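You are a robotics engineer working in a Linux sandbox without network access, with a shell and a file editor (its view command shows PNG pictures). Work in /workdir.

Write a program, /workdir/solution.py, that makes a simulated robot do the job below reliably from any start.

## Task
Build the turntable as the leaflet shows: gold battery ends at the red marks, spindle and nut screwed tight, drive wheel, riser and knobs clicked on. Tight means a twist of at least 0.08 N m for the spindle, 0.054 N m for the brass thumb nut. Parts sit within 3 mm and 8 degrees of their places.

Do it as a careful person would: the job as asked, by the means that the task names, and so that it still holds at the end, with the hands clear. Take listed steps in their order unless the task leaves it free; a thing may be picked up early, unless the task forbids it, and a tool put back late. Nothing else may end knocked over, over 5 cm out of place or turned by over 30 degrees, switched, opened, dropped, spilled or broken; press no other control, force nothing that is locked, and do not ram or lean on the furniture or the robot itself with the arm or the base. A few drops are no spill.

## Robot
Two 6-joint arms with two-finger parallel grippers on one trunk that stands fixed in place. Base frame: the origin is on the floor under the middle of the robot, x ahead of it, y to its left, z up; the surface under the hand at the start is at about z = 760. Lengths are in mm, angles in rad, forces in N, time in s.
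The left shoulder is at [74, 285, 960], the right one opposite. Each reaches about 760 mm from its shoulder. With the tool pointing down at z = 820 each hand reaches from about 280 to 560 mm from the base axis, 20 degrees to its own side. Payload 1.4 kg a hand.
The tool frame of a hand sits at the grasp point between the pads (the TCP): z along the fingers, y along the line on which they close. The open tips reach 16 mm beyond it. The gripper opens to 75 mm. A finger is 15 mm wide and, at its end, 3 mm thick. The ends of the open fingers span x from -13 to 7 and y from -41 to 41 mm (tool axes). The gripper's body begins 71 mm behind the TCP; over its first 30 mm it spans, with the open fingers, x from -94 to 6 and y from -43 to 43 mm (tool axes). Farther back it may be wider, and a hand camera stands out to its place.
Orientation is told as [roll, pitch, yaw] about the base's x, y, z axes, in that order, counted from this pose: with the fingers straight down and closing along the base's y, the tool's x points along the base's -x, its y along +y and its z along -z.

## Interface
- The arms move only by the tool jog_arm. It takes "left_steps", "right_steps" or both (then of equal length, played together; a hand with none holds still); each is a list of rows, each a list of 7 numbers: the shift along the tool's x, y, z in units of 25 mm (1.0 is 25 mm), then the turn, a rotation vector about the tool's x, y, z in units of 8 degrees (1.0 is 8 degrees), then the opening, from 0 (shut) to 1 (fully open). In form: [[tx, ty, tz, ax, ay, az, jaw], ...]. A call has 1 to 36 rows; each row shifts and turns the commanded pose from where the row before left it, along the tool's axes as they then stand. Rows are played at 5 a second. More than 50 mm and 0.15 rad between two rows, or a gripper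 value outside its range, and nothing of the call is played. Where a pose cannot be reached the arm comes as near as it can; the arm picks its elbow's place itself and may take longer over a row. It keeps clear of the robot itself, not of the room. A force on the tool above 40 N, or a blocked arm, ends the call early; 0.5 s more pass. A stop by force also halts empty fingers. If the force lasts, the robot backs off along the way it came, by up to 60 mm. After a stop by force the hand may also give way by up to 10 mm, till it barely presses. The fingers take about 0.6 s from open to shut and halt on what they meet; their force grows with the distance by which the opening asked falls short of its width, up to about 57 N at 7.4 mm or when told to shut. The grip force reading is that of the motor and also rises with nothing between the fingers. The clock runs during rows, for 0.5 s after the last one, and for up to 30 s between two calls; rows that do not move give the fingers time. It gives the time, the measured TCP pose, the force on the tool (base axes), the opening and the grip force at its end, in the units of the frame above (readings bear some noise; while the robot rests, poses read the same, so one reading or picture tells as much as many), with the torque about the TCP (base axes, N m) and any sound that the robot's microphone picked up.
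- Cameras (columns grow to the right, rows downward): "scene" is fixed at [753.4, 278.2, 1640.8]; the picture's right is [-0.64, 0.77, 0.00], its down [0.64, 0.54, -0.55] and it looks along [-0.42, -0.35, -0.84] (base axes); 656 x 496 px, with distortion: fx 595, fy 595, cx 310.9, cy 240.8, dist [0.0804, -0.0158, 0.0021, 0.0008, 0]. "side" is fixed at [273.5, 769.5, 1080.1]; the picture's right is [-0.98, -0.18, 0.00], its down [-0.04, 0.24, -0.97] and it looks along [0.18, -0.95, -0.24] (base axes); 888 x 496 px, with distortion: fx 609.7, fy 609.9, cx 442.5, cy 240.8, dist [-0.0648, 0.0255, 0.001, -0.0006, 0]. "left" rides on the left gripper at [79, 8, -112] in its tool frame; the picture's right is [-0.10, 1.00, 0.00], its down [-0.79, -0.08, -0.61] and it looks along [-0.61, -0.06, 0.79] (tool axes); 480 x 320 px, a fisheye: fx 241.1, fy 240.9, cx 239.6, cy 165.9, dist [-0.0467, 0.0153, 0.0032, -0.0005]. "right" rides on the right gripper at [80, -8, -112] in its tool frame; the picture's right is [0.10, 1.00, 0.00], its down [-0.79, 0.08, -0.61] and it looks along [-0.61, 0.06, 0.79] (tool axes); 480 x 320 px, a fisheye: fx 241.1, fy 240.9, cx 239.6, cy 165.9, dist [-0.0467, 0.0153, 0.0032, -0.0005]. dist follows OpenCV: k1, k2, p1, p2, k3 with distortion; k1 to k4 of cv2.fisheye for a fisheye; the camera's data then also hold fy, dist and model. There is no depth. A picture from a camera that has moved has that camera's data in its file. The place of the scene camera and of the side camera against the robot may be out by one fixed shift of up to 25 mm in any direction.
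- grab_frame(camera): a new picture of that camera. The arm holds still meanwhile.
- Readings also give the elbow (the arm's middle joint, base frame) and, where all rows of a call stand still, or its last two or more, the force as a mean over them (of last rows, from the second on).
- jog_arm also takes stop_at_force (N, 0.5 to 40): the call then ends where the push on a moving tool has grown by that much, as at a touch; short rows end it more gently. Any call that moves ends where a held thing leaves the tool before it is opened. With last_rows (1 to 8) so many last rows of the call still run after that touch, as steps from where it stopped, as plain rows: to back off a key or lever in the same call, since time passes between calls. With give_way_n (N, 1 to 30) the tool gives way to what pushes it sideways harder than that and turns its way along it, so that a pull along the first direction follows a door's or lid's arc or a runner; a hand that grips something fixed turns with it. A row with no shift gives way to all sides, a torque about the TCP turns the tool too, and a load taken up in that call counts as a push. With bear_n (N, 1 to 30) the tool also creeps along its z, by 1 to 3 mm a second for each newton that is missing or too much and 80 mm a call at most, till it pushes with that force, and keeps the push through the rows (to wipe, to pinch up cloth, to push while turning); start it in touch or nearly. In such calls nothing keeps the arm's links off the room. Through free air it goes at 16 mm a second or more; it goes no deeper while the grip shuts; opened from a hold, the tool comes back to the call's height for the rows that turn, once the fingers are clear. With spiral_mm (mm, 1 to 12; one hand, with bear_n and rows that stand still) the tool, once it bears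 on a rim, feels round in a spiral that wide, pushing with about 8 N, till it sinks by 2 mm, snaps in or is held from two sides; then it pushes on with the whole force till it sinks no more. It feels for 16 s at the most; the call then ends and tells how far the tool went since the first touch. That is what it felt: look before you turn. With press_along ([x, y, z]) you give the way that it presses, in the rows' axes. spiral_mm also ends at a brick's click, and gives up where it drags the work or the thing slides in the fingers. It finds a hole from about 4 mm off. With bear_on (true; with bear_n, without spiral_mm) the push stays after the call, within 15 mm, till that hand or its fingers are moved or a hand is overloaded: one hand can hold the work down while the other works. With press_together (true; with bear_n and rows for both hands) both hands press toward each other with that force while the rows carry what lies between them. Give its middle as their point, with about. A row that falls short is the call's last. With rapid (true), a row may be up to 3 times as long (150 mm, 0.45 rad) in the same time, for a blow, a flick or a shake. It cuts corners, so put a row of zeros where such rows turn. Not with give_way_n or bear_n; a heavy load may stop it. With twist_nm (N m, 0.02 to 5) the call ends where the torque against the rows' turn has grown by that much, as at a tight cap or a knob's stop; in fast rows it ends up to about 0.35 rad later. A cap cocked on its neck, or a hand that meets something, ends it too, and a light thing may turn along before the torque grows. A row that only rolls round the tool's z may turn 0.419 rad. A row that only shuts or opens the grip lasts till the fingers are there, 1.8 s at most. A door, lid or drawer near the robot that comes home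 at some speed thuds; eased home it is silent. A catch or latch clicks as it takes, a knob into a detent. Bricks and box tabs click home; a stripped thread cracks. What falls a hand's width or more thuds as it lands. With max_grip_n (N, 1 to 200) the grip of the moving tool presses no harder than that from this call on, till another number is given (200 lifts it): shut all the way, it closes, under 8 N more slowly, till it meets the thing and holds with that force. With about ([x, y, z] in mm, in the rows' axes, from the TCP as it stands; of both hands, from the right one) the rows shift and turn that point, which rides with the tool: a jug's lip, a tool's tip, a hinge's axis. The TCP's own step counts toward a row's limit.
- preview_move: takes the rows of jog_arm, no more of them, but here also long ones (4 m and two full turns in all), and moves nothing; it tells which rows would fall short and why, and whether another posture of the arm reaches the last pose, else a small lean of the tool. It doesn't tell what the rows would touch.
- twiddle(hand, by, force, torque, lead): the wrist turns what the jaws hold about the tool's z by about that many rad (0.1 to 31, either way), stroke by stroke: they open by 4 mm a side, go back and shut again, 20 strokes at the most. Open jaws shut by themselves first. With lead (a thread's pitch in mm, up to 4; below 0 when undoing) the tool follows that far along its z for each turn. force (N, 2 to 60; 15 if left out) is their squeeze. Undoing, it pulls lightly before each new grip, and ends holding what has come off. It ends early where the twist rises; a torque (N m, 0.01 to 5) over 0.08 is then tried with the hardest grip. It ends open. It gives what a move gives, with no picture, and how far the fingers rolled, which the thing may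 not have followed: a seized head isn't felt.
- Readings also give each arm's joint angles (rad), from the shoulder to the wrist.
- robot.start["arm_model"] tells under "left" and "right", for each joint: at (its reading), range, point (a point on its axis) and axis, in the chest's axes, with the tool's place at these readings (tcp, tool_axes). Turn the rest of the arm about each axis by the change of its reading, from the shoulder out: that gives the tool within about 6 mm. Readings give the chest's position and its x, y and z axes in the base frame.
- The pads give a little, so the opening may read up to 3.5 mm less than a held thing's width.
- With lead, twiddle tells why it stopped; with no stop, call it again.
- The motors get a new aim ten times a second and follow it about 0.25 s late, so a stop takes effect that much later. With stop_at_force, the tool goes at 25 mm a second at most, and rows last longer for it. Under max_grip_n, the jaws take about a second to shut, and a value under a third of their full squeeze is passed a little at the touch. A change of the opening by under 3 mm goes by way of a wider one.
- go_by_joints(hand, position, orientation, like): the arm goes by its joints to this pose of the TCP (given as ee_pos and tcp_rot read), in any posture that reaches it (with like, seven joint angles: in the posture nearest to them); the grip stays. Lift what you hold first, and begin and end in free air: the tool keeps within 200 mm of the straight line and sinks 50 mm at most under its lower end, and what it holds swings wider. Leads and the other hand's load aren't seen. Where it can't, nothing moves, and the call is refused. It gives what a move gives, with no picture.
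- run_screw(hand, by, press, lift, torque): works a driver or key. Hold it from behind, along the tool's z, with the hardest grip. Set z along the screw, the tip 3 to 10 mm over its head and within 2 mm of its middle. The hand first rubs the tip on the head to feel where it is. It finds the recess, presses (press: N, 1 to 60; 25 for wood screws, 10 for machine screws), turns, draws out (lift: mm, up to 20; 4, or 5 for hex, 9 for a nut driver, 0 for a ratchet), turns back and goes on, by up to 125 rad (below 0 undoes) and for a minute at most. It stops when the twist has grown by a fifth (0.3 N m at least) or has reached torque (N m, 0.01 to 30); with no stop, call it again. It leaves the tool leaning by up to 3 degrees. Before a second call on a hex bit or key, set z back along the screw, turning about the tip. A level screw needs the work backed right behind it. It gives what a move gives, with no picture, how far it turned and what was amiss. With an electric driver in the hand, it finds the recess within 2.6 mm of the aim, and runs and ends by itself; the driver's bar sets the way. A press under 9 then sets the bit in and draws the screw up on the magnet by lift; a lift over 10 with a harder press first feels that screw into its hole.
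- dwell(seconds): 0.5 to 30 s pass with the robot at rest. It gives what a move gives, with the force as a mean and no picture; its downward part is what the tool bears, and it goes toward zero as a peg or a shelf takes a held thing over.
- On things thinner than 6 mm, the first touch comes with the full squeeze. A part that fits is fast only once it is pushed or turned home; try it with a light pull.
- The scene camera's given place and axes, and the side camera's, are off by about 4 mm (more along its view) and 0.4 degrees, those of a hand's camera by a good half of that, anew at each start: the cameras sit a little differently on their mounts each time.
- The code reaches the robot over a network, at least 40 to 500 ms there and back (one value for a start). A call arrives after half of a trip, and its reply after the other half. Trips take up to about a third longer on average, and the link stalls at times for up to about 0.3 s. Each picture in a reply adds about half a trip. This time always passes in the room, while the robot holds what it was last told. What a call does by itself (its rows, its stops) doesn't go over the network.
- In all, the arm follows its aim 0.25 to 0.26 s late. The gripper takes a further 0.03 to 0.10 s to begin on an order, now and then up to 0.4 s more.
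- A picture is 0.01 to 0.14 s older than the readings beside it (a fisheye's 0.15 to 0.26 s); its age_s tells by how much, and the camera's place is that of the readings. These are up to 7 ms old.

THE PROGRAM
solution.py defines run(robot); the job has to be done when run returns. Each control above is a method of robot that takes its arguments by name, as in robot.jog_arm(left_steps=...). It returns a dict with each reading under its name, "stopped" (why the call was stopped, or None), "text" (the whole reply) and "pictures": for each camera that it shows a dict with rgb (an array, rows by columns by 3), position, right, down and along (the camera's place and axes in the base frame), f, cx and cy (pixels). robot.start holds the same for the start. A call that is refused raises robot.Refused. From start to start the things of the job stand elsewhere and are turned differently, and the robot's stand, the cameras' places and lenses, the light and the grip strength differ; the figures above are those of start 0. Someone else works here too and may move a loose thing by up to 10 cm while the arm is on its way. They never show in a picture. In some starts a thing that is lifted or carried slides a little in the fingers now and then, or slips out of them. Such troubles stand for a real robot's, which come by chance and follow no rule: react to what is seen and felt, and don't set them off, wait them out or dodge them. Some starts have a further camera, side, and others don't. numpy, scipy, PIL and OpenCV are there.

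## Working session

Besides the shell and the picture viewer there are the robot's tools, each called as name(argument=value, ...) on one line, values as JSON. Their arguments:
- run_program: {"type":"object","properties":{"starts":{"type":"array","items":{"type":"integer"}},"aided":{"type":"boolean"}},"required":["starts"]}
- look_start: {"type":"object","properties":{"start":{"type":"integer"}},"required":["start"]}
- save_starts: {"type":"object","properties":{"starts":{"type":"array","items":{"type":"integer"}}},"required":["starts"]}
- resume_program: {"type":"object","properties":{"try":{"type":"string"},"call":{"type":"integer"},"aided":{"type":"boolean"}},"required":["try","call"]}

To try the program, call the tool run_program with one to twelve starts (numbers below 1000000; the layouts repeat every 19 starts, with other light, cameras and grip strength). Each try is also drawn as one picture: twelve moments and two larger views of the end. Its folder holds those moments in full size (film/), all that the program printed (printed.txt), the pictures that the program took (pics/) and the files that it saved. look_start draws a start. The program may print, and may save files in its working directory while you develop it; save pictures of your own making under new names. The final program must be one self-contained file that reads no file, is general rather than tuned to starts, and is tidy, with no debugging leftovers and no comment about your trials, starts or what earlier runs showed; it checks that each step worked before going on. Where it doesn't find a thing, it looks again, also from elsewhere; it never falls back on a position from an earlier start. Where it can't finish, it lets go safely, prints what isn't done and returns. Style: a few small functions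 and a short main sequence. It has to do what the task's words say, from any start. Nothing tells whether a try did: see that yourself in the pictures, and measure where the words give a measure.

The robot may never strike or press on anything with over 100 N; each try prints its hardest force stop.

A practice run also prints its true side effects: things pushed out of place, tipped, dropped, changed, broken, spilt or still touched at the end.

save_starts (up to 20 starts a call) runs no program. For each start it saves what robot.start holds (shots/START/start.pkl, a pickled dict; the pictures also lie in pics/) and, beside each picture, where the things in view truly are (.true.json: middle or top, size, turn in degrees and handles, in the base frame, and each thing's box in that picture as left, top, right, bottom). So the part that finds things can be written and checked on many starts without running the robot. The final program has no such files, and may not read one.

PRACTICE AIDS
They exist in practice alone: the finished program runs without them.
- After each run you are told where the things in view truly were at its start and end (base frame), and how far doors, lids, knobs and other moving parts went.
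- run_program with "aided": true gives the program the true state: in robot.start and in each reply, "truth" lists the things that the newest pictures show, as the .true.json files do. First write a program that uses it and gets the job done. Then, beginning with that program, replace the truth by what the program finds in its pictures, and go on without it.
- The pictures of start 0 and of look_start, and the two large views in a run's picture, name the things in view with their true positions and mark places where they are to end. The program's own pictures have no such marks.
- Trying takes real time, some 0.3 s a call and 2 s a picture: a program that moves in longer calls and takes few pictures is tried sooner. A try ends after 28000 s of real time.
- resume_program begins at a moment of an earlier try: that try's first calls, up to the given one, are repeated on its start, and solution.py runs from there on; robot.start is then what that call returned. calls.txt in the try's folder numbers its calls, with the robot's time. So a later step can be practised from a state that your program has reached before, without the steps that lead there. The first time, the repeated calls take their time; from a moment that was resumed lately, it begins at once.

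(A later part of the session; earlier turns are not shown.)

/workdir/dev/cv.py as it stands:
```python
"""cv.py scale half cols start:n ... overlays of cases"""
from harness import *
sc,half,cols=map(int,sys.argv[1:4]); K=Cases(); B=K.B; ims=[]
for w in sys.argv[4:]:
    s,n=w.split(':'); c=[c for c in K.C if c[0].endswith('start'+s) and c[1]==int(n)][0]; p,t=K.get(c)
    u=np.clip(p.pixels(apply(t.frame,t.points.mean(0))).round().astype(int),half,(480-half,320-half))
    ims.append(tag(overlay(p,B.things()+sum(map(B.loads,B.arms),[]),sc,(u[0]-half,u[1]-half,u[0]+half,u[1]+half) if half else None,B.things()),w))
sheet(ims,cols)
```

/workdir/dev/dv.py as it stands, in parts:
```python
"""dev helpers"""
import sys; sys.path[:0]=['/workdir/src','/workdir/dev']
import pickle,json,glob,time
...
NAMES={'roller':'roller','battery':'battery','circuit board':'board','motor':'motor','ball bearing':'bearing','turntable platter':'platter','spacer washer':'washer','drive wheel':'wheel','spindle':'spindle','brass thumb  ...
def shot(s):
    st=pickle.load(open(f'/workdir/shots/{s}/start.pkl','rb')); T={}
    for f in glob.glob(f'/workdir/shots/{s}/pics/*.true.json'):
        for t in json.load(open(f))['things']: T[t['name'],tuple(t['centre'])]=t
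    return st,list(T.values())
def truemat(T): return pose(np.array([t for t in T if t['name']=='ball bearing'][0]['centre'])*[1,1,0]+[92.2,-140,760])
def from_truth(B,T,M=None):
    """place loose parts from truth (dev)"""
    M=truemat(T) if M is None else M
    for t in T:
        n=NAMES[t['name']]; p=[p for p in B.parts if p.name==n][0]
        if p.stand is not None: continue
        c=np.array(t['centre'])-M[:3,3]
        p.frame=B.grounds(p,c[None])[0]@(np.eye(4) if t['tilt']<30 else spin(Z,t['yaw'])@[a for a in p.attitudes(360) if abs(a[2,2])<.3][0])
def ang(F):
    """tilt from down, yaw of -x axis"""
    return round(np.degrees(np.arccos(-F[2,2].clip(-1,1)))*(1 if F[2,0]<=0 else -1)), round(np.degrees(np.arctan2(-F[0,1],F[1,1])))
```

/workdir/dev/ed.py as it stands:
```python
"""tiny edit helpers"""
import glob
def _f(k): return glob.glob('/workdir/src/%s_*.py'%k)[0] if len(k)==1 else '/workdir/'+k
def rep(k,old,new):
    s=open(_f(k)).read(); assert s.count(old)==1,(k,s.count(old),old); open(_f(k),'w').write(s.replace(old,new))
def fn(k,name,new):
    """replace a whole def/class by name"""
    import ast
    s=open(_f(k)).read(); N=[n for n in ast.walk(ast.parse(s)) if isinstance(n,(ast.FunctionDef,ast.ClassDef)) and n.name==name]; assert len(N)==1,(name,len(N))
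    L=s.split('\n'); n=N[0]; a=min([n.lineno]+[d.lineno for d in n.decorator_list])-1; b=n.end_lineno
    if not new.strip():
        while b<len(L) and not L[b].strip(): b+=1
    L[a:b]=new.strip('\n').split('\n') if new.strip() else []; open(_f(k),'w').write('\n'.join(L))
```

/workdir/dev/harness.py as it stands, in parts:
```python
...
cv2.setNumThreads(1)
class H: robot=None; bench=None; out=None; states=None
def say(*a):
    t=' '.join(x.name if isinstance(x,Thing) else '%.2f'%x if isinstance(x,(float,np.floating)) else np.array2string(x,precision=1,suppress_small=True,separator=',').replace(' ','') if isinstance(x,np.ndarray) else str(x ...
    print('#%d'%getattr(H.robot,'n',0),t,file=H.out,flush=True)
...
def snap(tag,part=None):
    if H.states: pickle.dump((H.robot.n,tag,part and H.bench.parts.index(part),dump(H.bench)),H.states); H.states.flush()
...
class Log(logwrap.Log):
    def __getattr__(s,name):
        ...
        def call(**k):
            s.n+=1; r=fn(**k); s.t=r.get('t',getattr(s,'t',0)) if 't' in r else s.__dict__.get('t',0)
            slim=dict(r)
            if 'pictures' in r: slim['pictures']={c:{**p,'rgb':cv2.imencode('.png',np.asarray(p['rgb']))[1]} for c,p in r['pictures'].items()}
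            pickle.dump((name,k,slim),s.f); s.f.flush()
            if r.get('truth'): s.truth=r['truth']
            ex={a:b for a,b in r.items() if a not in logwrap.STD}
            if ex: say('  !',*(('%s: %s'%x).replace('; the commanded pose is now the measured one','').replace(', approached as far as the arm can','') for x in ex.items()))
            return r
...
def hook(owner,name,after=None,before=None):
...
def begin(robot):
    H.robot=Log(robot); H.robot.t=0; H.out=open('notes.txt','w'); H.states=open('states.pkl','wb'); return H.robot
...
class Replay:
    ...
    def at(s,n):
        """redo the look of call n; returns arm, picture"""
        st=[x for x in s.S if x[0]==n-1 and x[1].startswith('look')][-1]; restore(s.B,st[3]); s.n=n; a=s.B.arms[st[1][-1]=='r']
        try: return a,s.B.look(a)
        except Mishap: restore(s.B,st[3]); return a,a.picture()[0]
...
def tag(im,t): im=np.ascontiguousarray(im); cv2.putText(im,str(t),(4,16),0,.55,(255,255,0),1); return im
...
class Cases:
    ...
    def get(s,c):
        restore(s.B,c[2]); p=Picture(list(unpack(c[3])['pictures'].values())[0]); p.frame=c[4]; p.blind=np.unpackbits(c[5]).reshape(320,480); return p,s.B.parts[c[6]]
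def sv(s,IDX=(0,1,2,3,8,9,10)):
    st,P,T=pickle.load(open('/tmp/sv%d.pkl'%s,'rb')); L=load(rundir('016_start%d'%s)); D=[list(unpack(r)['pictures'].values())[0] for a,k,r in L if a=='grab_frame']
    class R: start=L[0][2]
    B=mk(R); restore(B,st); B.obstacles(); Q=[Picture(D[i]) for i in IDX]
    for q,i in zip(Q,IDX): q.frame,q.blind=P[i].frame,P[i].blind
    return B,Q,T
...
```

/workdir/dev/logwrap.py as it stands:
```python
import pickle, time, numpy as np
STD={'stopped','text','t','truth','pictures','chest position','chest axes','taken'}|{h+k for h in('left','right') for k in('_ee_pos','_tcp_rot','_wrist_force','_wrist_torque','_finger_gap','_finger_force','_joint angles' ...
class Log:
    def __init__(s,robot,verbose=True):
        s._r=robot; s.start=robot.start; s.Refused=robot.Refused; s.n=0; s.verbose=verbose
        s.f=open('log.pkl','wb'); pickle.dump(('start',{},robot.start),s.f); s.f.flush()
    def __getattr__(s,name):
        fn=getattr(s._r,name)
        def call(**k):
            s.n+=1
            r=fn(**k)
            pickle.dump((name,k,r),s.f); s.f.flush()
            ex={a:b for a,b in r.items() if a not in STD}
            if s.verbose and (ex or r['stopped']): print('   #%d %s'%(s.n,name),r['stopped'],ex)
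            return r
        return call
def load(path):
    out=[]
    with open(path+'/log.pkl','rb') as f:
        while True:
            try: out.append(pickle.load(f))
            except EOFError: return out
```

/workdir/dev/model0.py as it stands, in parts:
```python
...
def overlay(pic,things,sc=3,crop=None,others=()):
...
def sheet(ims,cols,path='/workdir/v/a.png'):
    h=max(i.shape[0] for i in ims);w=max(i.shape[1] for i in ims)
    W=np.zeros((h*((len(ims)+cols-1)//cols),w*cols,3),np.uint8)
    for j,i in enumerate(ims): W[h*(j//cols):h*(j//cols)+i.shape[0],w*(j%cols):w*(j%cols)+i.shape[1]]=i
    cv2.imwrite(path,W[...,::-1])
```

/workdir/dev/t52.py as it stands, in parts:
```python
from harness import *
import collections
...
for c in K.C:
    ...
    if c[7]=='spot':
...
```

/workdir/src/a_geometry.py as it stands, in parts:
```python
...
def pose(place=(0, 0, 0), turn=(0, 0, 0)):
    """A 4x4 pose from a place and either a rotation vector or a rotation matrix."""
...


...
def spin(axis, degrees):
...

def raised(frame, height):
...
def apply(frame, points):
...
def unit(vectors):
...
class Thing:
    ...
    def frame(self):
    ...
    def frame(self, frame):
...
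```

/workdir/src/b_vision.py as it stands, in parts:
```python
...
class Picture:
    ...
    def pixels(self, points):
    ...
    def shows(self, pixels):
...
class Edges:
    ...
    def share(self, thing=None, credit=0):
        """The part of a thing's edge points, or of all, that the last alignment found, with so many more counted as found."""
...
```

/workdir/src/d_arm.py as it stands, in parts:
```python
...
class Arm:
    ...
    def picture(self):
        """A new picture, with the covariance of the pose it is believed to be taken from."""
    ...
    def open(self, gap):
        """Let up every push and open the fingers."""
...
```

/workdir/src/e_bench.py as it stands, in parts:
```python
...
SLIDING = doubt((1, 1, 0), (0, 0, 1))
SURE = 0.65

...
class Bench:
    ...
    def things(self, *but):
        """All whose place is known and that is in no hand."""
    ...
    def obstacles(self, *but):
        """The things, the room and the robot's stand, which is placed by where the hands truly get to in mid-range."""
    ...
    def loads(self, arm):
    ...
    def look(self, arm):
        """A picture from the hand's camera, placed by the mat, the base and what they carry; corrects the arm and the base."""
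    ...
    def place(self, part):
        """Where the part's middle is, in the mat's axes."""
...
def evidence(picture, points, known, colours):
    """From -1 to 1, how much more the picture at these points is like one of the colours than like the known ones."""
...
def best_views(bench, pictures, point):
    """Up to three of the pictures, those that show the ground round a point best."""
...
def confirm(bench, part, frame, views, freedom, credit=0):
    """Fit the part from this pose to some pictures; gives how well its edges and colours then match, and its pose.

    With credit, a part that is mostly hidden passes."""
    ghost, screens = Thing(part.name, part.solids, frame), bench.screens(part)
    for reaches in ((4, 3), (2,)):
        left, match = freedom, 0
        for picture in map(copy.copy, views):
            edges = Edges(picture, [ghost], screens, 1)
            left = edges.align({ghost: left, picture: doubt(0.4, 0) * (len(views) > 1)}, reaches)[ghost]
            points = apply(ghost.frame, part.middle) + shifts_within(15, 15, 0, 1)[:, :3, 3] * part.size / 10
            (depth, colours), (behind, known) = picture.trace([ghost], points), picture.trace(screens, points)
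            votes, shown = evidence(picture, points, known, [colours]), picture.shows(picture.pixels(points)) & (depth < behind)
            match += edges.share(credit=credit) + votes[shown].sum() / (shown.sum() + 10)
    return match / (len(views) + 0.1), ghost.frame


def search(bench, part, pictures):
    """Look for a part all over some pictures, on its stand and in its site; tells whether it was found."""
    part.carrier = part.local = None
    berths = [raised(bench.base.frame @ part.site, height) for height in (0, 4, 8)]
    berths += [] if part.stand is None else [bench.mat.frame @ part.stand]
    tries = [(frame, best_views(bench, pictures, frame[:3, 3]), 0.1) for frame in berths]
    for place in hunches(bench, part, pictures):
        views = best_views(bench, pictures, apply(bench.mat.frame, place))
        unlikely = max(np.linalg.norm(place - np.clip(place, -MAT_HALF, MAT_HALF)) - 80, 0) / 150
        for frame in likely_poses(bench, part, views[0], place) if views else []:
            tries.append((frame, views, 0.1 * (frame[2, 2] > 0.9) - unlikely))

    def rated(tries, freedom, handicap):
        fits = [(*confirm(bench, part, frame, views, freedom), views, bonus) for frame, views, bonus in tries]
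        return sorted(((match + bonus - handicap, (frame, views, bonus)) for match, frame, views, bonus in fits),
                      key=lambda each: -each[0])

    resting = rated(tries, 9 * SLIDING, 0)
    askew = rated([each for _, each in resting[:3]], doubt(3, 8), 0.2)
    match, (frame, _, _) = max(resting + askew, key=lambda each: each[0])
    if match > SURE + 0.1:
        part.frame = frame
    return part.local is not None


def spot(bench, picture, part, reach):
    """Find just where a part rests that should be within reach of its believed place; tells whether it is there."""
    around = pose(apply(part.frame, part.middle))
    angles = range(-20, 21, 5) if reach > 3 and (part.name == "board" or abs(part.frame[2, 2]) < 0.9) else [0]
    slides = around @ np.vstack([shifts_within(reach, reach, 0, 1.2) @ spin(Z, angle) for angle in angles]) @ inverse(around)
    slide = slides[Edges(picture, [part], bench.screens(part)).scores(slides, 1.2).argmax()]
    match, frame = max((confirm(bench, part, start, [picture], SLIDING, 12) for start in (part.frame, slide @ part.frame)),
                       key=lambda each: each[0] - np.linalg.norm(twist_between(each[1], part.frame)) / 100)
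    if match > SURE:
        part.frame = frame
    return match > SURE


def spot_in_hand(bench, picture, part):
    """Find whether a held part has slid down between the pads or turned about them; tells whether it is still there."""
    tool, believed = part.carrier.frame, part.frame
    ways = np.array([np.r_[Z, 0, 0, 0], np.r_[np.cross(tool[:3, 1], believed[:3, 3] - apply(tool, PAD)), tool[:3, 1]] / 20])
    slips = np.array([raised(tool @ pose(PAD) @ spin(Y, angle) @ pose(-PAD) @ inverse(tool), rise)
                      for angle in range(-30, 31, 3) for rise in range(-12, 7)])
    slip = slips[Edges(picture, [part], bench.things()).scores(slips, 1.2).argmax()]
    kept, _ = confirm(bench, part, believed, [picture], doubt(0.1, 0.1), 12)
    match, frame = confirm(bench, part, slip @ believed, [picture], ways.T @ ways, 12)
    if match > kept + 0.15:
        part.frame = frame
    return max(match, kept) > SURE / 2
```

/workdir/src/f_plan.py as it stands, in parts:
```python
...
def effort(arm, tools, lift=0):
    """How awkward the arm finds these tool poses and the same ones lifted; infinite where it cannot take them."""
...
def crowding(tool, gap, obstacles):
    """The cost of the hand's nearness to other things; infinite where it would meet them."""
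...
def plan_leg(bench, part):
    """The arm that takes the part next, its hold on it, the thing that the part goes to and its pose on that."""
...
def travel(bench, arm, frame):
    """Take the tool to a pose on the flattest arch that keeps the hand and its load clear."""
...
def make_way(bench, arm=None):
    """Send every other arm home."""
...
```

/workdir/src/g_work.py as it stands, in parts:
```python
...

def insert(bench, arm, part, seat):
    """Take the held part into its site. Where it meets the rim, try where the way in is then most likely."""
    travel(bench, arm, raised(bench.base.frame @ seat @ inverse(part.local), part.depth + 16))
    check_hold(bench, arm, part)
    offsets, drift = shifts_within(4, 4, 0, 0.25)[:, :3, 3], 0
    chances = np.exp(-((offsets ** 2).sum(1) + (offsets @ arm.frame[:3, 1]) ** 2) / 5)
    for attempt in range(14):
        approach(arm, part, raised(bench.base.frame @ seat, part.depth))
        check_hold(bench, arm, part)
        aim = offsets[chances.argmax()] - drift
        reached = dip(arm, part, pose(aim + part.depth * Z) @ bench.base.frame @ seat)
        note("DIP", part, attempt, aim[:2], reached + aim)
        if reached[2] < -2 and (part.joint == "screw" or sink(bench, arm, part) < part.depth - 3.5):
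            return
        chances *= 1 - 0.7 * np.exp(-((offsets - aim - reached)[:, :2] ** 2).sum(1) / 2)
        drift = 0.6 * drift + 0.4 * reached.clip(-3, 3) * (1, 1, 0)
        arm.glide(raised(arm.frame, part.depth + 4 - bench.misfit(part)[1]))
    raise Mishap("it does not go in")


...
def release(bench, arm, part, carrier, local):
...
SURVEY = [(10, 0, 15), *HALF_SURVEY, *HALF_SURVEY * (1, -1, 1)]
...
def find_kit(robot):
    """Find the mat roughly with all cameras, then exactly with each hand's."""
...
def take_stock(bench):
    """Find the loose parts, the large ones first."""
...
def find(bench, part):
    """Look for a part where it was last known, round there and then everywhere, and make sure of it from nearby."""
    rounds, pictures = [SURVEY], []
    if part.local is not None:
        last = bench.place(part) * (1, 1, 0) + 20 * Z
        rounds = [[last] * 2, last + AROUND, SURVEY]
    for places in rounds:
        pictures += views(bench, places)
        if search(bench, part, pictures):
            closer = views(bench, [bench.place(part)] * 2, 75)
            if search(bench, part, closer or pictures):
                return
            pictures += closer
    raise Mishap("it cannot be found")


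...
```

```bash
cd /workdir; python dev/cv.py 4 45 4 12:296 12:299 0:231 2:239 0:228 0:555 0:800 0:285; grep -n "def sheet" -A8 dev/model0.py
```

```text
80:def sheet(ims,cols,path='/workdir/v/a.png'):
81-    h=max(i.shape[0] for i in ims);w=max(i.shape[1] for i in ims)
82-    W=np.zeros((h*((len(ims)+cols-1)//cols),w*cols,3),np.uint8)
83-    for j,i in enumerate(ims): W[h*(j//cols):h*(j//cols)+i.shape[0],w*(j%cols):w*(j%cols)+i.shape[1]]=i
84-    cv2.imwrite(path,W[...,::-1])
```

View /workdir/v/a.png

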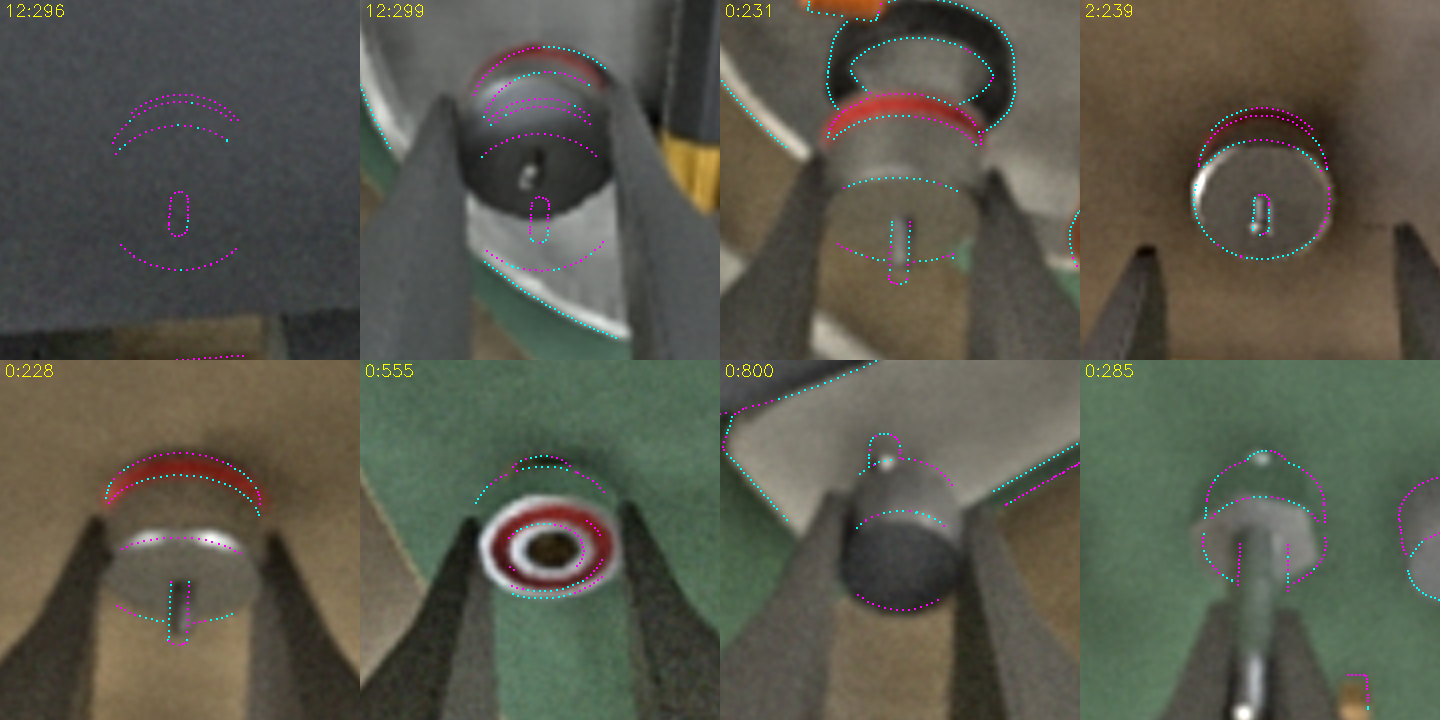

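```bash
cd /workdir; awk -F'[# ]' '$2>=286 && $2<=336' runs/012_start12/notes.txt | grep -v settle | cut -c1-150; cat > dev/t53.py <<'E'
from harness import *
R=Replay('012_start12'); H.out=open(os.devnull,'w'); ims=[]
for n in [x[0] for x in R.S if x[1] in('spot','inhand') and x[2]==7][:8]:
    a,p=R.at(n); B=R.B; t=B.parts[7]
    u=np.clip(p.pixels(apply(t.frame,t.middle)).round().astype(int),60,(420,260))
    ims.append(tag(overlay(p,B.things()+B.loads(a),3,(u[0]-60,u[1]-60,u[0]+60,u[1]+60),B.things()),n))
sheet(ims,4)
E
python dev/t53.py
```

```text
#288 PLAN motor 7 left (-10, 0) base (-10, 60) t=369
#291   look l 0.60 1208 [1.9,1.6,-1.2,-0.2,0.2,0.1] base [0.4,0.1,-0.1]
#291   spot 0.40 113 [-0.2,0.1,0.,0.,0.,-0.]
#295   shut 22.80 20.70 [0.,-0.1,-0.1,-0.2,-0.4,0.]
#296   look l 0.57 1102 [0.4,-0.8,-0.8,-0.1,-0.,0.1] base [0.4,0.1,-0.1]
#296   spot 0.06 111 [9.4,0.1,0.,0.,0.,0.]
#299   look l 0.80 1664 [-2.,-3.4,3.6,-0.1,-0.1,-0.] base [0.3,0.1,-0.1]
#299   inhand 0.35 50 [0.,0.,0.,-0.,0.,-0.] free [3.5,1.6,2.9,11.5,-14.9,1.1]
#301   look l 0.78 1658 [-0.2,-0.2,-0.3,-0.,0.,0.1] base [0.2,0.1,-0.1]
#301   inhand 0.36 88 [-0.,0.,0.,0.,0.,0.] free [-3.3,0.2,3.9,6.8,-0.5,-0.]
#303 DIP motor 0 [0.,0.] [0.6,0.2,0.1]
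#308   look l 0.78 1642 [-0.5,0.2,-1.4,-0.,0.1,-0.2] base [0.2,0.1,-0.1]
#308   inhand 0.46 67 [0.9,1.5,-0.3,7.2,-4.2,0.1] free [-1.8,-0.3,3.4,4.8,-1.9,-0.1]
#311 DIP motor 1 [-0.8,-0.2] [-0.7,-0.2,-1.7]
#314   look l 0.79 1638 [1.,-0.6,1.4,-0.3,-0.1,0.1] base [0.1,0.1,-0.1]
#314   inhand 0.43 95 [0.,0.,0.,-0.,-0.,0.] free [-1.2,0.8,-0.7,1.1,3.6,0.1]
#320 DIP motor 2 [0.2,-1.2] [0.4,-1.,-2.1]
#326   look l 0.79 1645 [0.5,2.2,-1.,0.,0.1,0.2] base [0.1,0.,-0.1]
#326   inhand 0.42 96 [0.,-0.,0.,-0.,-0.,-0.] free [-0.8,0.,2.2,2.2,2.9,-0.1]
#329 DIP motor 3 [-0.2,1.2] [-0.2,1.9,-2.7]
#330 SUNK 2.90
#332   press 8 [-0.3,-0.1,1.3,0.1,0.1,0.1]
#332 PRESSED [-0.2,1.9,4.2]
#335   look l 0.79 1719 [-0.6,-1.,-0.6,0.,-0.,-0.1] base [0.1,0.2,-0.1]
#335   spot 0.88 73 [0.4,-0.1,0.,0.,0.,-0.]
#335   TRUTH [-0.3,0.,-0.5] -13.00 0 [779.0, 804.0]
#336 PLAN wheel 8 left (0, 40) base (0, -100) t=430
```

```bash
cd /workdir; cat > /tmp/e3.py <<'E'
import sys; sys.path.insert(0,'/workdir/dev')
from ed import *
rep('e','''            votes, shown = evidence(picture, points, known, [colours]), picture.shows(picture.pixels(points)) & (depth < behind)
            match += edges.share(credit=credit) + votes[shown].sum() / (shown.sum() + 10)
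''','''            weights = picture.shows(picture.pixels(points)) * (depth < behind) * (1 - colours[:, 3] ** 4)
            match += edges.share(credit=credit) + evidence(picture, points, known, [colours]) @ weights / (weights.sum() + 10)
''')
E
python /tmp/e3.py; cat > dev/t54.py <<'E'
from harness import *
H.out=open(os.devnull,'w')
for s in map(int,sys.argv[1:]):
    B,P,T=sv(s,(0,1,2,3,5,7,8,9,10,12,13)); M=truemat(T); out=[]; t0=time.time()
    for p in sorted([p for p in B.parts if p.local is None],key=lambda p:-p.width):
        if not search(B,p,P): out.append(p.name+' NONE %.2f'%max(c[0] for c in H.conf)); continue
        tr=[np.array(t['centre'])-M[:3,3] for t in T if NAMES[t['name']]==p.name][0]
        c=[c[0] for c in H.conf if np.allclose(c[1],p.frame,atol=1e-3)][0]; o=max([c[0] for c in H.conf if np.linalg.norm((c[1]-p.frame)[:2,3])>p.size+8]+[0])
        out.append('%s %.0f o%.0f e%.0f%s'%(p.name[:3],100*c,100*o,np.linalg.norm(B.place(p)-tr),'' if p.frame[2,2]>.9999 else ' T%.0f'%np.degrees(np.arccos(p.frame[2,2]))))
    print(s,'%.0fs'%(time.time()-t0),'; '.join(out),flush=True)
E
python dev/t54.py 1 3 5 7 8 > /tmp/o1 2>&1 & python dev/t54.py 12 13 14 16 17 > /tmp/o2 2>&1; python dev/t52.py | grep "motor\|spindle\|bearing\|knob"; wait; cat /tmp/o1 /tmp/o2
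```

```text
bearing hand 3 med 1.21 1.14@0:558 1.21@12:593 1.22@2:546
bearing pick 6 med 1.21 0.48@0:555 1.18@0:545 1.20@2:543
bearing site 3 med 1.19 1.06@12:612 1.19@0:573 1.22@2:562
bearing xfar 9 med 0.05 -0.91@12:590 -0.17@12:612 -0.06@0:555
bearing xgain 3 med 0.02 -0.01@0:558 0.02@2:546 0.03@12:593
knob hand 2 med 0.92 0.67@0:800 0.92@2:798
knob pick 4 med 1.02 0.90@2:795 0.99@0:791 1.02@0:797
knob site 2 med 1.05 0.91@0:813 1.05@2:814
knob xfar 6 med -0.15 -0.52@2:814 -0.48@0:813 -0.42@0:797
knob xgain 2 med -0.13 -0.28@0:800 -0.13@2:798
motor hand 3 med 0.65 0.15@12:299 0.65@0:231 0.76@2:250
motor pick 6 med 0.80 0.59@2:239 0.76@2:247 0.78@0:228
motor site 3 med 0.93 0.77@0:252 0.93@2:262 0.93@12:335
motor xfar 9 med -0.15 -0.66@12:296 -0.35@2:262 -0.21@2:247
motor xgain 3 med -0.08 -0.20@12:299 -0.08@2:250 -0.02@0:231
spindle hand 3 med 0.70 0.66@0:288 0.70@12:363 0.83@2:297
spindle pick 6 med 0.86 0.81@12:357 0.81@12:360 0.83@0:285
spindle site 3 med 0.96 0.93@0:542 0.96@2:538 1.01@12:584
spindle xfar 9 med -0.36 -0.63@12:360 -0.53@12:584 -0.42@12:357
spindle xgain 3 med 0.03 0.00@0:288 0.03@12:363 0.07@2:297
1 16s ris 135 o51 e1; pla 131 o0 e1; whe 132 o47 e0; mot 107 o69 e1; nut 134 o6 e1; spi 102 o55 e1; kno 124 o130 e121; kno 121 o77 e0
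3 22s ris 131 o60 e1; pla 117 o1 e0; whe 128 o56 e0; mot 109 o61 e1; nut 138 o8 e1; spi 101 o56 e0; kno 131 o127 e0; kno 127 o63 e47
5 18s ris 139 o61 e1 T13; pla 130 o0 e0; whe 130 o43 e0; mot 116 o94 e1; nut 135 o0 e1; spi 105 o57 e1 T2; kno 136 o122 e1; kno 122 o76 e181
7 16s ris 133 o50 e1; pla 134 o0 e0; whe 132 o55 e0; mot 117 o48 e1; nut 134 o0 e1; spindle NONE 0.75; kno 142 o122 e153; kno 120 o76 e0
8 13s ris 123 o60 e2 T12; pla 114 o0 e2; whe 131 o52 e0; mot 104 o44 e1; nut 130 o0 e1; spi 98 o51 e0; kno 133 o126 e61; kno 126 o93 e1
12 16s ris 142 o49 e2; pla 126 o0 e1; whe 127 o63 e0; mot 100 o52 e1; nut 135 o8 e1; spi 87 o49 e0; kno 128 o110 e111; kno 110 o75 e1
13 17s ris 116 o46 e1; pla 136 o0 e0; whe 132 o61 e0; mot 118 o63 e1 T3; nut 147 o0 e1; spi 88 o59 e1; kno 131 o131 e168; kno 131 o75 e0
14 15s ris 122 o71 e1; pla 120 o0 e1; whe 136 o54 e0; mot 97 o67 e2; nut 142 o0 e1; spi 95 o62 e0; kno 136 o134 e1; kno 134 o87 e149
16 22s ris 146 o49 e1 T13; pla 138 o0 e1; whe 131 o62 e0; mot 109 o57 e1; nut 147 o9 e0; spi 95 o66 e1; kno 136 o126 e1; kno 111 o87 e138 T93
17 15s ris 112 o79 e3 T14; pla 126 o0 e1; whe 133 o50 e0; mot 93 o60 e1; nut 138 o0 e1; spi 108 o61 e1; kno 134 o124 e113; kno 124 o73 e1
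```

```bash
cd /workdir; cat > /tmp/e4.py <<'E'
import sys; sys.path.insert(0,'/workdir/dev')
from ed import *
rep('e','''def search(bench, part, pictures):''','''def search(bench, part, pictures, least=LIKELY):''')
rep('e','''    if match > SURE + 0.1:''','''    if match > least + 0.1:''')
rep('e','SURE = 0.65','LIKELY, SURE = 0.55, 0.88')
rep('e','''    if match > SURE:
        part.frame = frame
    return match > SURE
''','''    if match > LIKELY:
        part.frame = frame
    return match > LIKELY
''')
rep('e','> SURE / 2','> 0.6 * LIKELY')
rep('g','''        if search(bench, part, pictures):
            closer''','''        if search(bench, part, pictures, LIKELY if places is SURVEY else SURE):
            closer''')
E
python /tmp/e4.py; cat > dev/t55.py <<'E'
from harness import *
H.out=open(os.devnull,'w'); ims=[]
for s,i in((16,15),(7,9)):
    B,P,T=sv(s,(0,1,2,3,5,7,8,9,10,12,13))
    for p in sorted([p for p in B.parts if p.local is None],key=lambda p:-p.width):
        search(B,p,P)
        if p is B.parts[i]: print(sorted([(round(c[0],2),round(c[1][2,2],2)) for c in H.conf])[::-1][:6],B.place(p))
    p=B.parts[i]; m=apply(p.frame,p.middle)
    for q in best_views(B,P,m):
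        u=np.clip(q.pixels(m).round().astype(int),45,(435,275)); ims.append(tag(overlay(q,[p],5,(u[0]-45,u[1]-45,u[0]+45,u[1]+45),B.things()),s))
sheet(ims,3)
E
python dev/t55.py
```

```text
[(np.float64(1.26), np.float64(-0.16)), (np.float64(1.25), np.float64(-0.17)), (np.float64(1.11), np.float64(-0.05)), (np.float64(1.07), np.float64(-0.05)), (np.float64(1.05), np.float64(0.99)), (np.float64(1.01), np.float64(1.0))] [-143.42 -345.49    8.97]
[(np.float64(0.75), np.float64(-0.19)), (np.float64(0.73), np.float64(-0.16)), (np.float64(0.71), np.float64(1.0)), (np.float64(0.52), np.float64(-0.16)), (np.float64(0.5), np.float64(1.0)), (np.float64(0.5), np.float64(-0.16))] [  33.09 -206.14   17.55]
```

View /workdir/v/a.png

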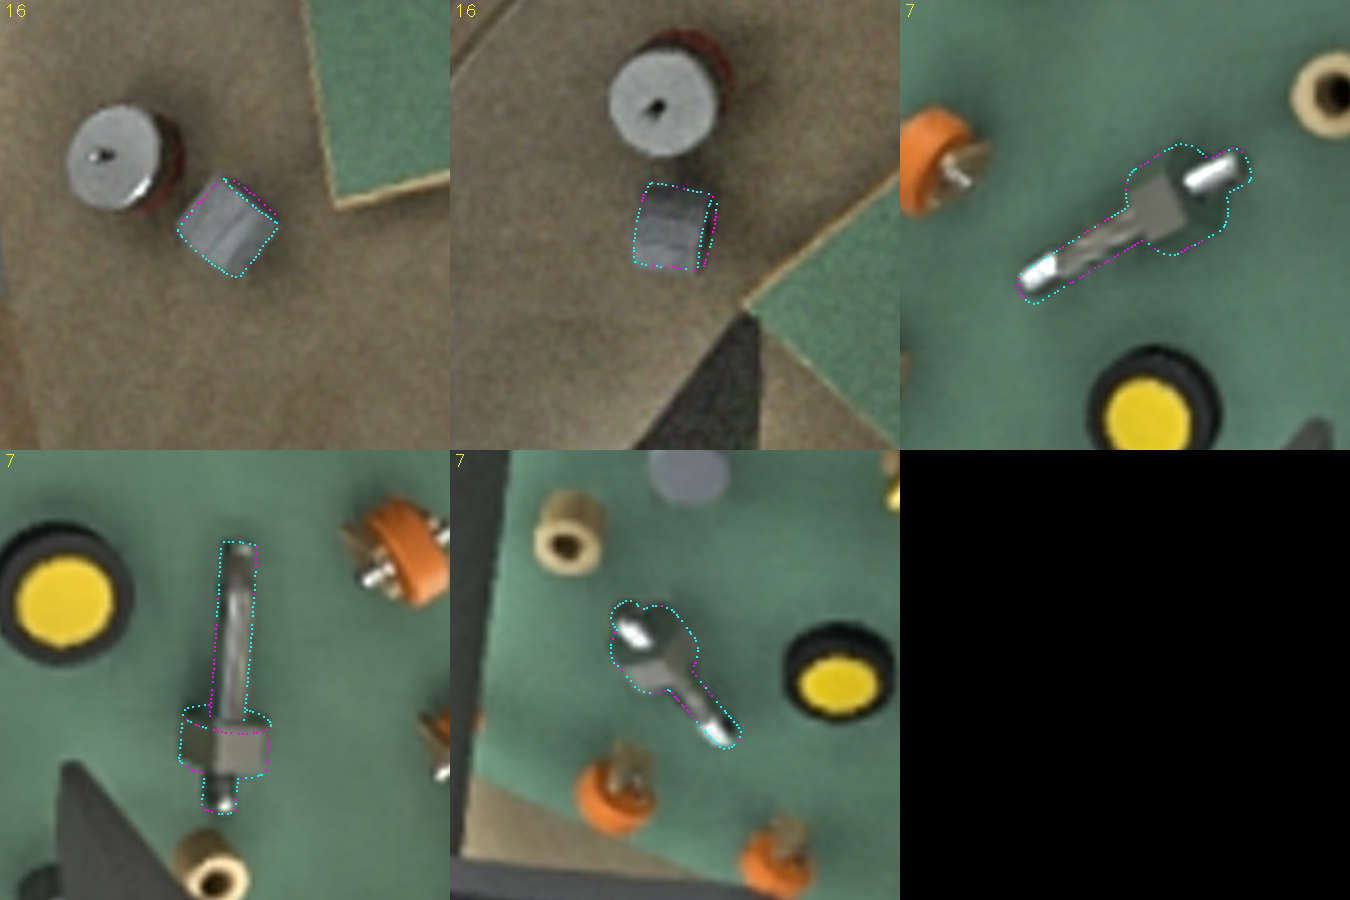

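```bash
cd /workdir; cat > dev/t56.py <<'E'
from harness import *
H.out=open(os.devnull,'w'); ims=[]
B,P,T=sv(16,range(14)); m=apply(B.mat.frame,(-143.4,-345.5,9))
for i,q in enumerate(P):
    u=q.pixels(m)
    if q.shows(u):
        u=np.clip(u.round().astype(int),22,(458,298)); ims.append(tag(cv2.resize((q.rgb[u[1]-22:u[1]+22,u[0]-22:u[0]+22]*1.4).clip(0,255).astype(np.uint8),None,fx=8,fy=8,interpolation=cv2.INTER_CUBIC),'%d %s'%(i,(q.frame[:3,3]-m).round(0))))
sheet(ims,4)
E
python dev/t56.py
```

```text
(no output)
```

View /workdir/v/a.png

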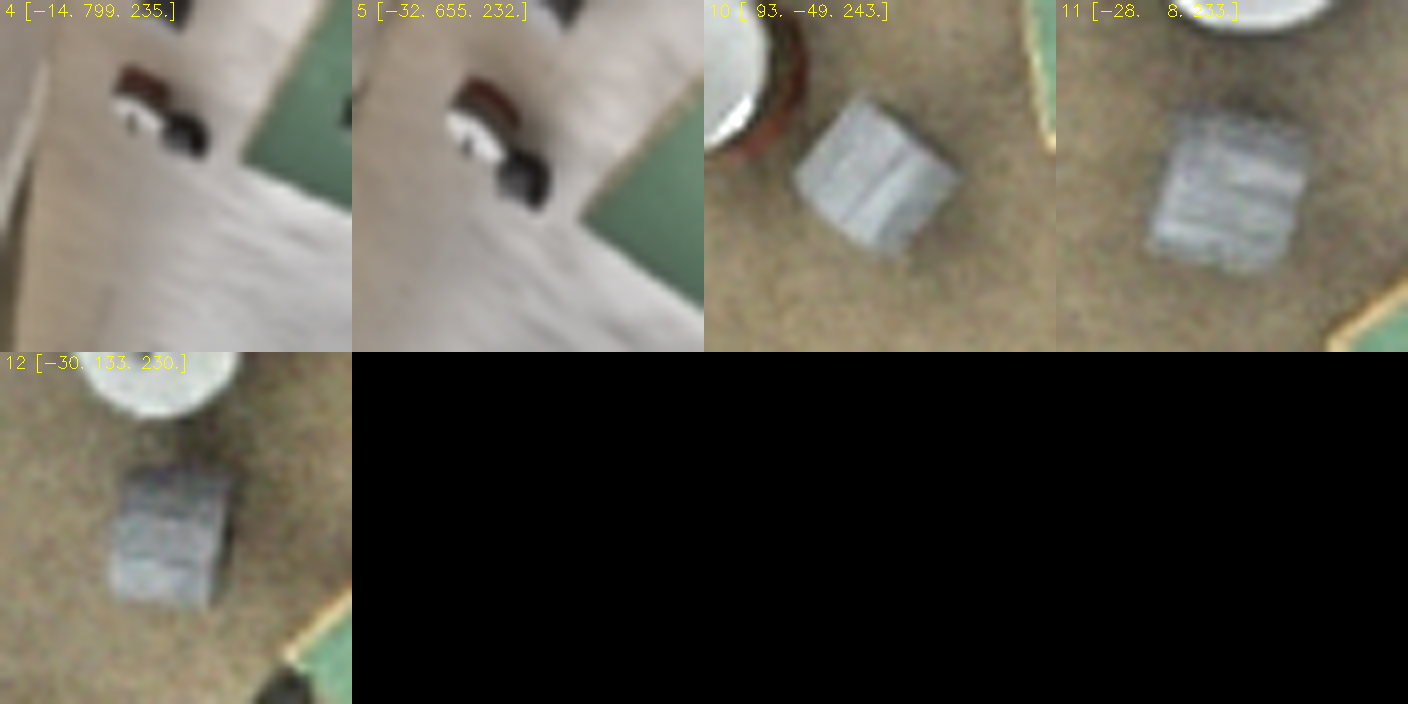

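```bash
cd /workdir; cat > /tmp/e5.py <<'E'
import sys; sys.path.insert(0,'/workdir/dev')
from ed import *
rep('dev/harness.py',"            s.n+=1; r=fn(**k);","            if s.__dict__.get('t',0)>H.limit or H.finds>H.maxfinds: raise Over\n            s.n+=1; r=fn(**k);")
rep('dev/harness.py',"class H: robot=None;","class Over(BaseException): pass\nclass H: limit=2600; finds=0; maxfinds=7; robot=None;")
rep('dev/harness.py',"def mk(",'''def _find(B,t): H.finds+=1; snap('find',t); say('FIND',t,'t=%.0f'%H.robot.t)
hook(g_work,'find',None,_find)
for n in('carry','fit','assemble','let_go','grasp','insert','screw','push_home','set_down','peer','find_kit'): hook(g_work,n)
def go(robot,fn=None):
    robot=begin(robot)
    try: (fn or g_work.run)(robot)
    except Over: print('dev limit')
    except Exception: traceback.print_exc(file=sys.stdout)
    say('END t=%.0f cpu %.0f'%(robot.t,time.process_time())); print('finds',H.finds,'cpu %.0f'%time.process_time())
def mk(''')
E
python /tmp/e5.py; cat > solution.py <<'E'
import sys; sys.path.insert(0,'/workdir/dev')
from harness import *
def probe(robot):
    B=find_kit(robot); take_stock(B); a=B.arms[1]
    p=min(B.parts[14:16],key=lambda p:p.frame[2,2]); m=apply(p.frame,p.middle)
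    aims=np.array([spin(Z,yaw)@spin(Y,180-tilt) for yaw in range(-180,180,10) for tilt in range(-30,61,10)]); tools=pose(m)@aims@pose((-10,0,-60))
    for side in(1,-1):
        for el in(.7,1.5):
            d=unit(side*p.frame[:3,2]*(1,1,0)+el*Z); c=effort(a,tools)+100*(1-unit((tools@a.mount)[:,:3,3]-m)@d)
            for i in np.argsort(c)[:40]:
                if np.isfinite(c[i]) and crowding(tools[i],OPEN,B.obstacles())<.1:
                    make_way(B,a); travel(B,a,tools[i]); B.look(a); say('VIEW',side,el,c[i],ang(tools[i])); break
def run(robot):
    go(robot,probe if os.getcwd().endswith('start35') else None)
E
cat > dev/t21.py <<'E'
from harness import *
H.out=open(os.devnull,'w')
class R: t=0
H.robot=R
oc=f_plan.cheapest_route; C=[]
def cr(*a):
    r=oc(*a); C.append(r[0]); return r
f_plan.cheapest_route=cr
for s in map(int,sys.argv[1:]):
    st,T=shot(s); r=R(); r.start=st; B=mk(r,truemat(T)); from_truth(B,T); out=[]; t0=time.time()
    for p in B.parts:
        if p.local is None: continue
        o=p.name[:3]
        for leg in range(4):
            try: arm,hold,tg,seat=plan_leg(B,p)
            except Mishap: o+=' FAIL'; break
            o+=' %s%.0f'%(arm.side[0].upper(),C[-1])+('(%d/%d>%d/%d)'%(*ang(p.frame@hold),*ang(tg.frame@seat@hold)) if C[-1]>12 else '')
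            if tg is B.base: break
            p.carrier,p.local=None,tg.frame@seat
        p.carrier,p.local=B.base,p.site; out.append(o)
    print(s,'%.1fs'%(time.time()-t0),'; '.join(out))
E
python dev/t21.py 0 7 12 5
```

```text
0 7.1s rol R6; rol R4; rol R4; rol R4; bat R8 L5; bat R4; boa R4; mot R6; whe R6; spi R7; bea L4; pla L4; was L5; nut L9; kno R3; ris L4
7 30.2s rol L4; rol L5; rol R5; rol R5; bat L7 L3; bat L3; boa R7; mot L5; whe L4; spi R20(9/-38>9/-45) R16(-39/135>60/0); bea L3; pla L3; was L4; nut L6; kno L4; ris L3
12 18.7s rol L3; rol L4; rol R4; rol R4; bat L6 L3; bat L3; boa R5; mot L4; whe L4; spi L7; bea L3; pla L3; was L4; nut L6; kno L4; ris L3
5 4.8s rol R10; rol R8; rol R8; rol R6; bat R13(5/0>5/90) L9; bat R7; boa R6; mot R10; whe R10; spi R13(40/20>40/40); bea L7; pla L7; was L8; nut L14(40/-70>40/-30); kno R4; ris L6
```

```bash
cd /workdir; cat > /tmp/e6.py <<'E'
import sys; sys.path.insert(0,'/workdir/dev')
from ed import *
rep('g','''            insert(bench, arm, part, seat)
''','''            insert(bench, arm, part, seat)
            if part.joint == "screw" and arm.frame[2, 2] > -0.7:
                return release(bench, arm, part, None, raised(bench.base.frame @ seat, 8))
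''')
E
python /tmp/e6.py
```

```text
(no output)
```

run_program(starts=[19,26,35])

```text
start 19: the program ran to its end; ended at 465 s after 374 calls; force stops 0; side effects: none; picture: runs/017_start19/film.png
truly, at the start (base frame, mm): roller middle [532.0, -142.0, 783.0], turned -90.0 degrees; roller middle [532.0, -198.0, 783.0], turned -90.0 degrees; roller middle [532.0, -254.0, 783.0], turned -90.0 degrees; roller middle [532.0, -310.0, 783.0], turned -90.0 degrees; battery middle [378.0, -141.0, 779.0], turned -90.0 degrees; battery middle [378.0, -193.0, 779.0], turned -90.0 degrees; circuit board middle [456.0, -312.0, 784.0], turned -90.0 degrees; motor middle [492.0, -431.0, 772.0], turned -37.0 degrees; ball bearing middle [358.0, 140.0, 780.0], turned -90.0 degrees; turntable platter middle [480.0, 210.0, 782.0], turned -90.0 degrees; spacer washer middle [358.0, 195.0, 779.0], turned -90.0 degrees; drive wheel middle [458.0, -197.0, 774.0], turned -90.0 degrees; spindle middle [411.0, -262.0, 799.0], turned -171.0 degrees; brass thumb nut middle [317.0, 164.0, 766.0], turned -115.0 degrees; display riser middle [334.0, 288.0, 786.0], turned 95.0 degrees; control knob middle [378.0, -250.0, 776.0], turned -90.0 degrees
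truly, at the end (base frame, mm): roller middle [508.0, 41.0, 797.0], turned -45.0 degrees; roller middle [426.0, 41.0, 797.0], turned -134.0 degrees; roller middle [508.0, -41.0, 797.0], turned -134.0 degrees; roller middle [426.0, -41.0, 797.0], turned -45.0 degrees; battery middle [467.0, 36.0, 786.0], turned 90.0 degrees; battery middle [467.0, -37.0, 786.0], turned -90.0 degrees; circuit board middle [415.0, 0.0, 793.0], turned -90.0 degrees; motor middle [527.0, 0.0, 791.0], turned 42.0 degrees; ball bearing middle [358.0, 140.0, 780.0], turned -90.0 degrees; turntable platter middle [480.0, 210.0, 782.0], turned -90.0 degrees; spacer washer middle [358.0, 195.0, 779.0], turned -90.0 degrees; drive wheel middle [458.0, -197.0, 774.0], turned -90.0 degrees; spindle middle [411.0, -262.0, 799.0], turned -171.0 degrees; brass thumb nut middle [317.0, 164.0, 766.0], turned -115.0 degrees; display riser middle [334.0, 288.0, 786.0], turned 95.0 degrees; control knob middle [378.0, -250.0, 776.0], turned -90.0 degrees
Traceback (most recent call last):
  File "/workdir/dev/harness.py", line 90, in go
    try: (fn or g_work.run)(robot)
         ~~~~~~~~~~~~~~~~~~^^^^^^^
  File "/workdir/src/g_work.py", line 298, in run
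    assemble(bench, bench.parts[:11])
    ~~~~~~~~^^^^^^^^^^^^^^^^^^^^^^^^^
  File "/workdir/dev/harness.py", line 53, in w
    try: r=fn(*a,**k)
           ~~^^^^^^^^
  File "/workdir/src/g_work.py", line 283, in assemble
    fit(bench, part)
    ~~~^^^^^^^^^^^^^
  File "/workdir/dev/harness.py", line 53, in w
    try: r=fn(*a,**k)
           ~~^^^^^^^^
  File "/workdir/src/g_work.py", line 268, in fit
    find(bench, part)
    ~~~~^^^^^^^^^^^^^
  File "/workdir/dev/harness.py", line 53, in w
    try: r=fn(*a,**k)
           ~~^^^^^^^^
  File "/workdir/src/g_work.py", line 252, in find
    if search(bench, part, pictures, LIKELY if places is SURVEY else SURE):
       ~~~~~~^^^^^^^^^^^^^^^^^^^^^^^^^^^^^^^^^^^^^^^^^^^^^^^^^^^^^^^^^^^^^
  File "/workdir/dev/harness.py", line 52, in w
    x=before(*a) if before else None
      ~~~~~~^^^^
TypeError: <lambda>() takes 3 positional arguments but 4 were given
finds 1 cpu 49

start 26: the program ran to its end; ended at 611 s after 371 calls; force stops 0; side effects: none; picture: runs/017_start26/film.png
truly, at the start (base frame, mm): roller middle [482.0, 8.0, 783.0], turned -90.0 degrees; roller middle [482.0, -48.0, 783.0], turned -90.0 degrees; roller middle [482.0, -104.0, 783.0], turned -90.0 degrees; roller middle [482.0, -160.0, 783.0], turned -90.0 degrees; battery middle [328.0, 9.0, 779.0], turned -90.0 degrees; battery middle [328.0, -43.0, 779.0], turned -90.0 degrees; circuit board middle [406.0, -162.0, 784.0], turned -90.0 degrees; motor middle [327.0, -146.0, 781.0], turned 89.0 degrees; ball bearing middle [308.0, 290.0, 780.0], turned -90.0 degrees; turntable platter middle [430.0, 360.0, 782.0], turned -90.0 degrees; spacer washer middle [308.0, 345.0, 779.0], turned -90.0 degrees; drive wheel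 middle [410.0, -21.0, 774.0], turned -170.0 degrees; spindle middle [434.0, -57.0, 777.0], turned 142.0 degrees; brass thumb nut middle [258.0, 211.0, 766.0], turned -19.0 degrees; display riser middle [224.0, 410.0, 777.0], turned -71.0 degrees; control knob middle [371.0, -90.0, 776.0], turned -1.0 degrees
truly, at the end (base frame, mm): roller middle [458.0, 191.0, 797.0], turned -45.0 degrees; roller middle [376.0, 191.0, 797.0], turned -135.0 degrees; roller middle [458.0, 109.0, 797.0], turned -136.0 degrees; roller middle [376.0, 109.0, 797.0], turned -45.0 degrees; battery middle [416.0, 186.0, 786.0], turned 90.0 degrees; battery middle [417.0, 114.0, 786.0], turned -90.0 degrees; circuit board middle [365.0, 150.0, 793.0], turned -90.0 degrees; motor middle [477.0, 150.0, 791.0], turned 150.0 degrees; ball bearing middle [308.0, 290.0, 780.0], turned -90.0 degrees; turntable platter middle [430.0, 360.0, 782.0], turned -90.0 degrees; spacer washer middle [308.0, 345.0, 779.0], turned -90.0 degrees; drive wheel middle [477.0, 150.0, 801.0], turned -152.0 degrees; spindle middle [434.0, -57.0, 777.0], turned 142.0 degrees; brass thumb nut middle [258.0, 211.0, 766.0], turned -19.0 degrees; display riser middle [224.0, 410.0, 777.0], turned -71.0 degrees; control knob middle [370.0, -88.0, 776.0], turned 0.0 degrees
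Traceback (most recent call last):
  File "/workdir/dev/harness.py", line 90, in go
    try: (fn or g_work.run)(robot)
         ~~~~~~~~~~~~~~~~~~^^^^^^^
  File "/workdir/src/g_work.py", line 298, in run
    assemble(bench, bench.parts[:11])
    ~~~~~~~~^^^^^^^^^^^^^^^^^^^^^^^^^
  File "/workdir/dev/harness.py", line 53, in w
    try: r=fn(*a,**k)
           ~~^^^^^^^^
  File "/workdir/src/g_work.py", line 283, in assemble
    fit(bench, part)
    ~~~^^^^^^^^^^^^^
  File "/workdir/dev/harness.py", line 53, in w
    try: r=fn(*a,**k)
           ~~^^^^^^^^
  File "/workdir/src/g_work.py", line 268, in fit
    find(bench, part)
    ~~~~^^^^^^^^^^^^^
  File "/workdir/dev/harness.py", line 53, in w
    try: r=fn(*a,**k)
           ~~^^^^^^^^
  File "/workdir/src/g_work.py", line 252, in find
    if search(bench, part, pictures, LIKELY if places is SURVEY else SURE):
       ~~~~~~^^^^^^^^^^^^^^^^^^^^^^^^^^^^^^^^^^^^^^^^^^^^^^^^^^^^^^^^^^^^^
  File "/workdir/dev/harness.py", line 52, in w
    x=before(*a) if before else None
      ~~~~~~^^^^
TypeError: <lambda>() takes 3 positional arguments but 4 were given
finds 1 cpu 53

start 35: the program ran to its end; ended at 95 s after 42 calls; force stops 0; side effects: none; picture: runs/017_start35/film.png
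truly, at the start (base frame, mm): roller middle [532.0, -42.0, 783.0], turned -90.0 degrees; roller middle [532.0, -98.0, 783.0], turned -90.0 degrees; roller middle [532.0, -154.0, 783.0], turned -90.0 degrees; roller middle [532.0, -210.0, 783.0], turned -90.0 degrees; battery middle [378.0, -41.0, 779.0], turned -90.0 degrees; battery middle [378.0, -93.0, 779.0], turned -90.0 degrees; circuit board middle [456.0, -212.0, 784.0], turned -90.0 degrees; motor middle [284.0, -224.0, 772.0], turned 175.0 degrees; ball bearing middle [358.0, 240.0, 780.0], turned -90.0 degrees; turntable platter middle [480.0, 310.0, 782.0], turned -90.0 degrees; spacer washer middle [358.0, 295.0, 779.0], turned -90.0 degrees; drive wheel middle [472.0, -90.0, 774.0], turned -57.0 degrees; spindle middle [425.0, -173.0, 799.0], turned -5.0 degrees; brass thumb nut middle [278.0, 285.0, 766.0], turned -127.0 degrees; display riser middle [363.0, 467.0, 783.0], turned 62.0 degrees; control knob middle [282.0, -110.0, 767.0], turned -37.0 degrees
truly, at the end (base frame, mm): roller middle [532.0, -42.0, 783.0], turned -90.0 degrees; roller middle [532.0, -98.0, 783.0], turned -90.0 degrees; roller middle [532.0, -154.0, 783.0], turned -90.0 degrees; roller middle [532.0, -210.0, 783.0], turned -90.0 degrees; battery middle [378.0, -41.0, 779.0], turned -90.0 degrees; battery middle [378.0, -93.0, 779.0], turned -90.0 degrees; circuit board middle [456.0, -212.0, 784.0], turned -90.0 degrees; motor middle [284.0, -224.0, 772.0], turned 175.0 degrees; ball bearing middle [358.0, 240.0, 780.0], turned -90.0 degrees; turntable platter middle [480.0, 310.0, 782.0], turned -90.0 degrees; spacer washer middle [358.0, 295.0, 779.0], turned -90.0 degrees; drive wheel middle [472.0, -90.0,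 774.0], turned -57.0 degrees; spindle middle [425.0, -173.0, 799.0], turned -5.0 degrees; brass thumb nut middle [278.0, 285.0, 766.0], turned -127.0 degrees; display riser middle [363.0, 467.0, 783.0], turned 62.0 degrees; control knob middle [282.0, -110.0, 767.0], turned -37.0 degrees
finds 0 cpu 21
```

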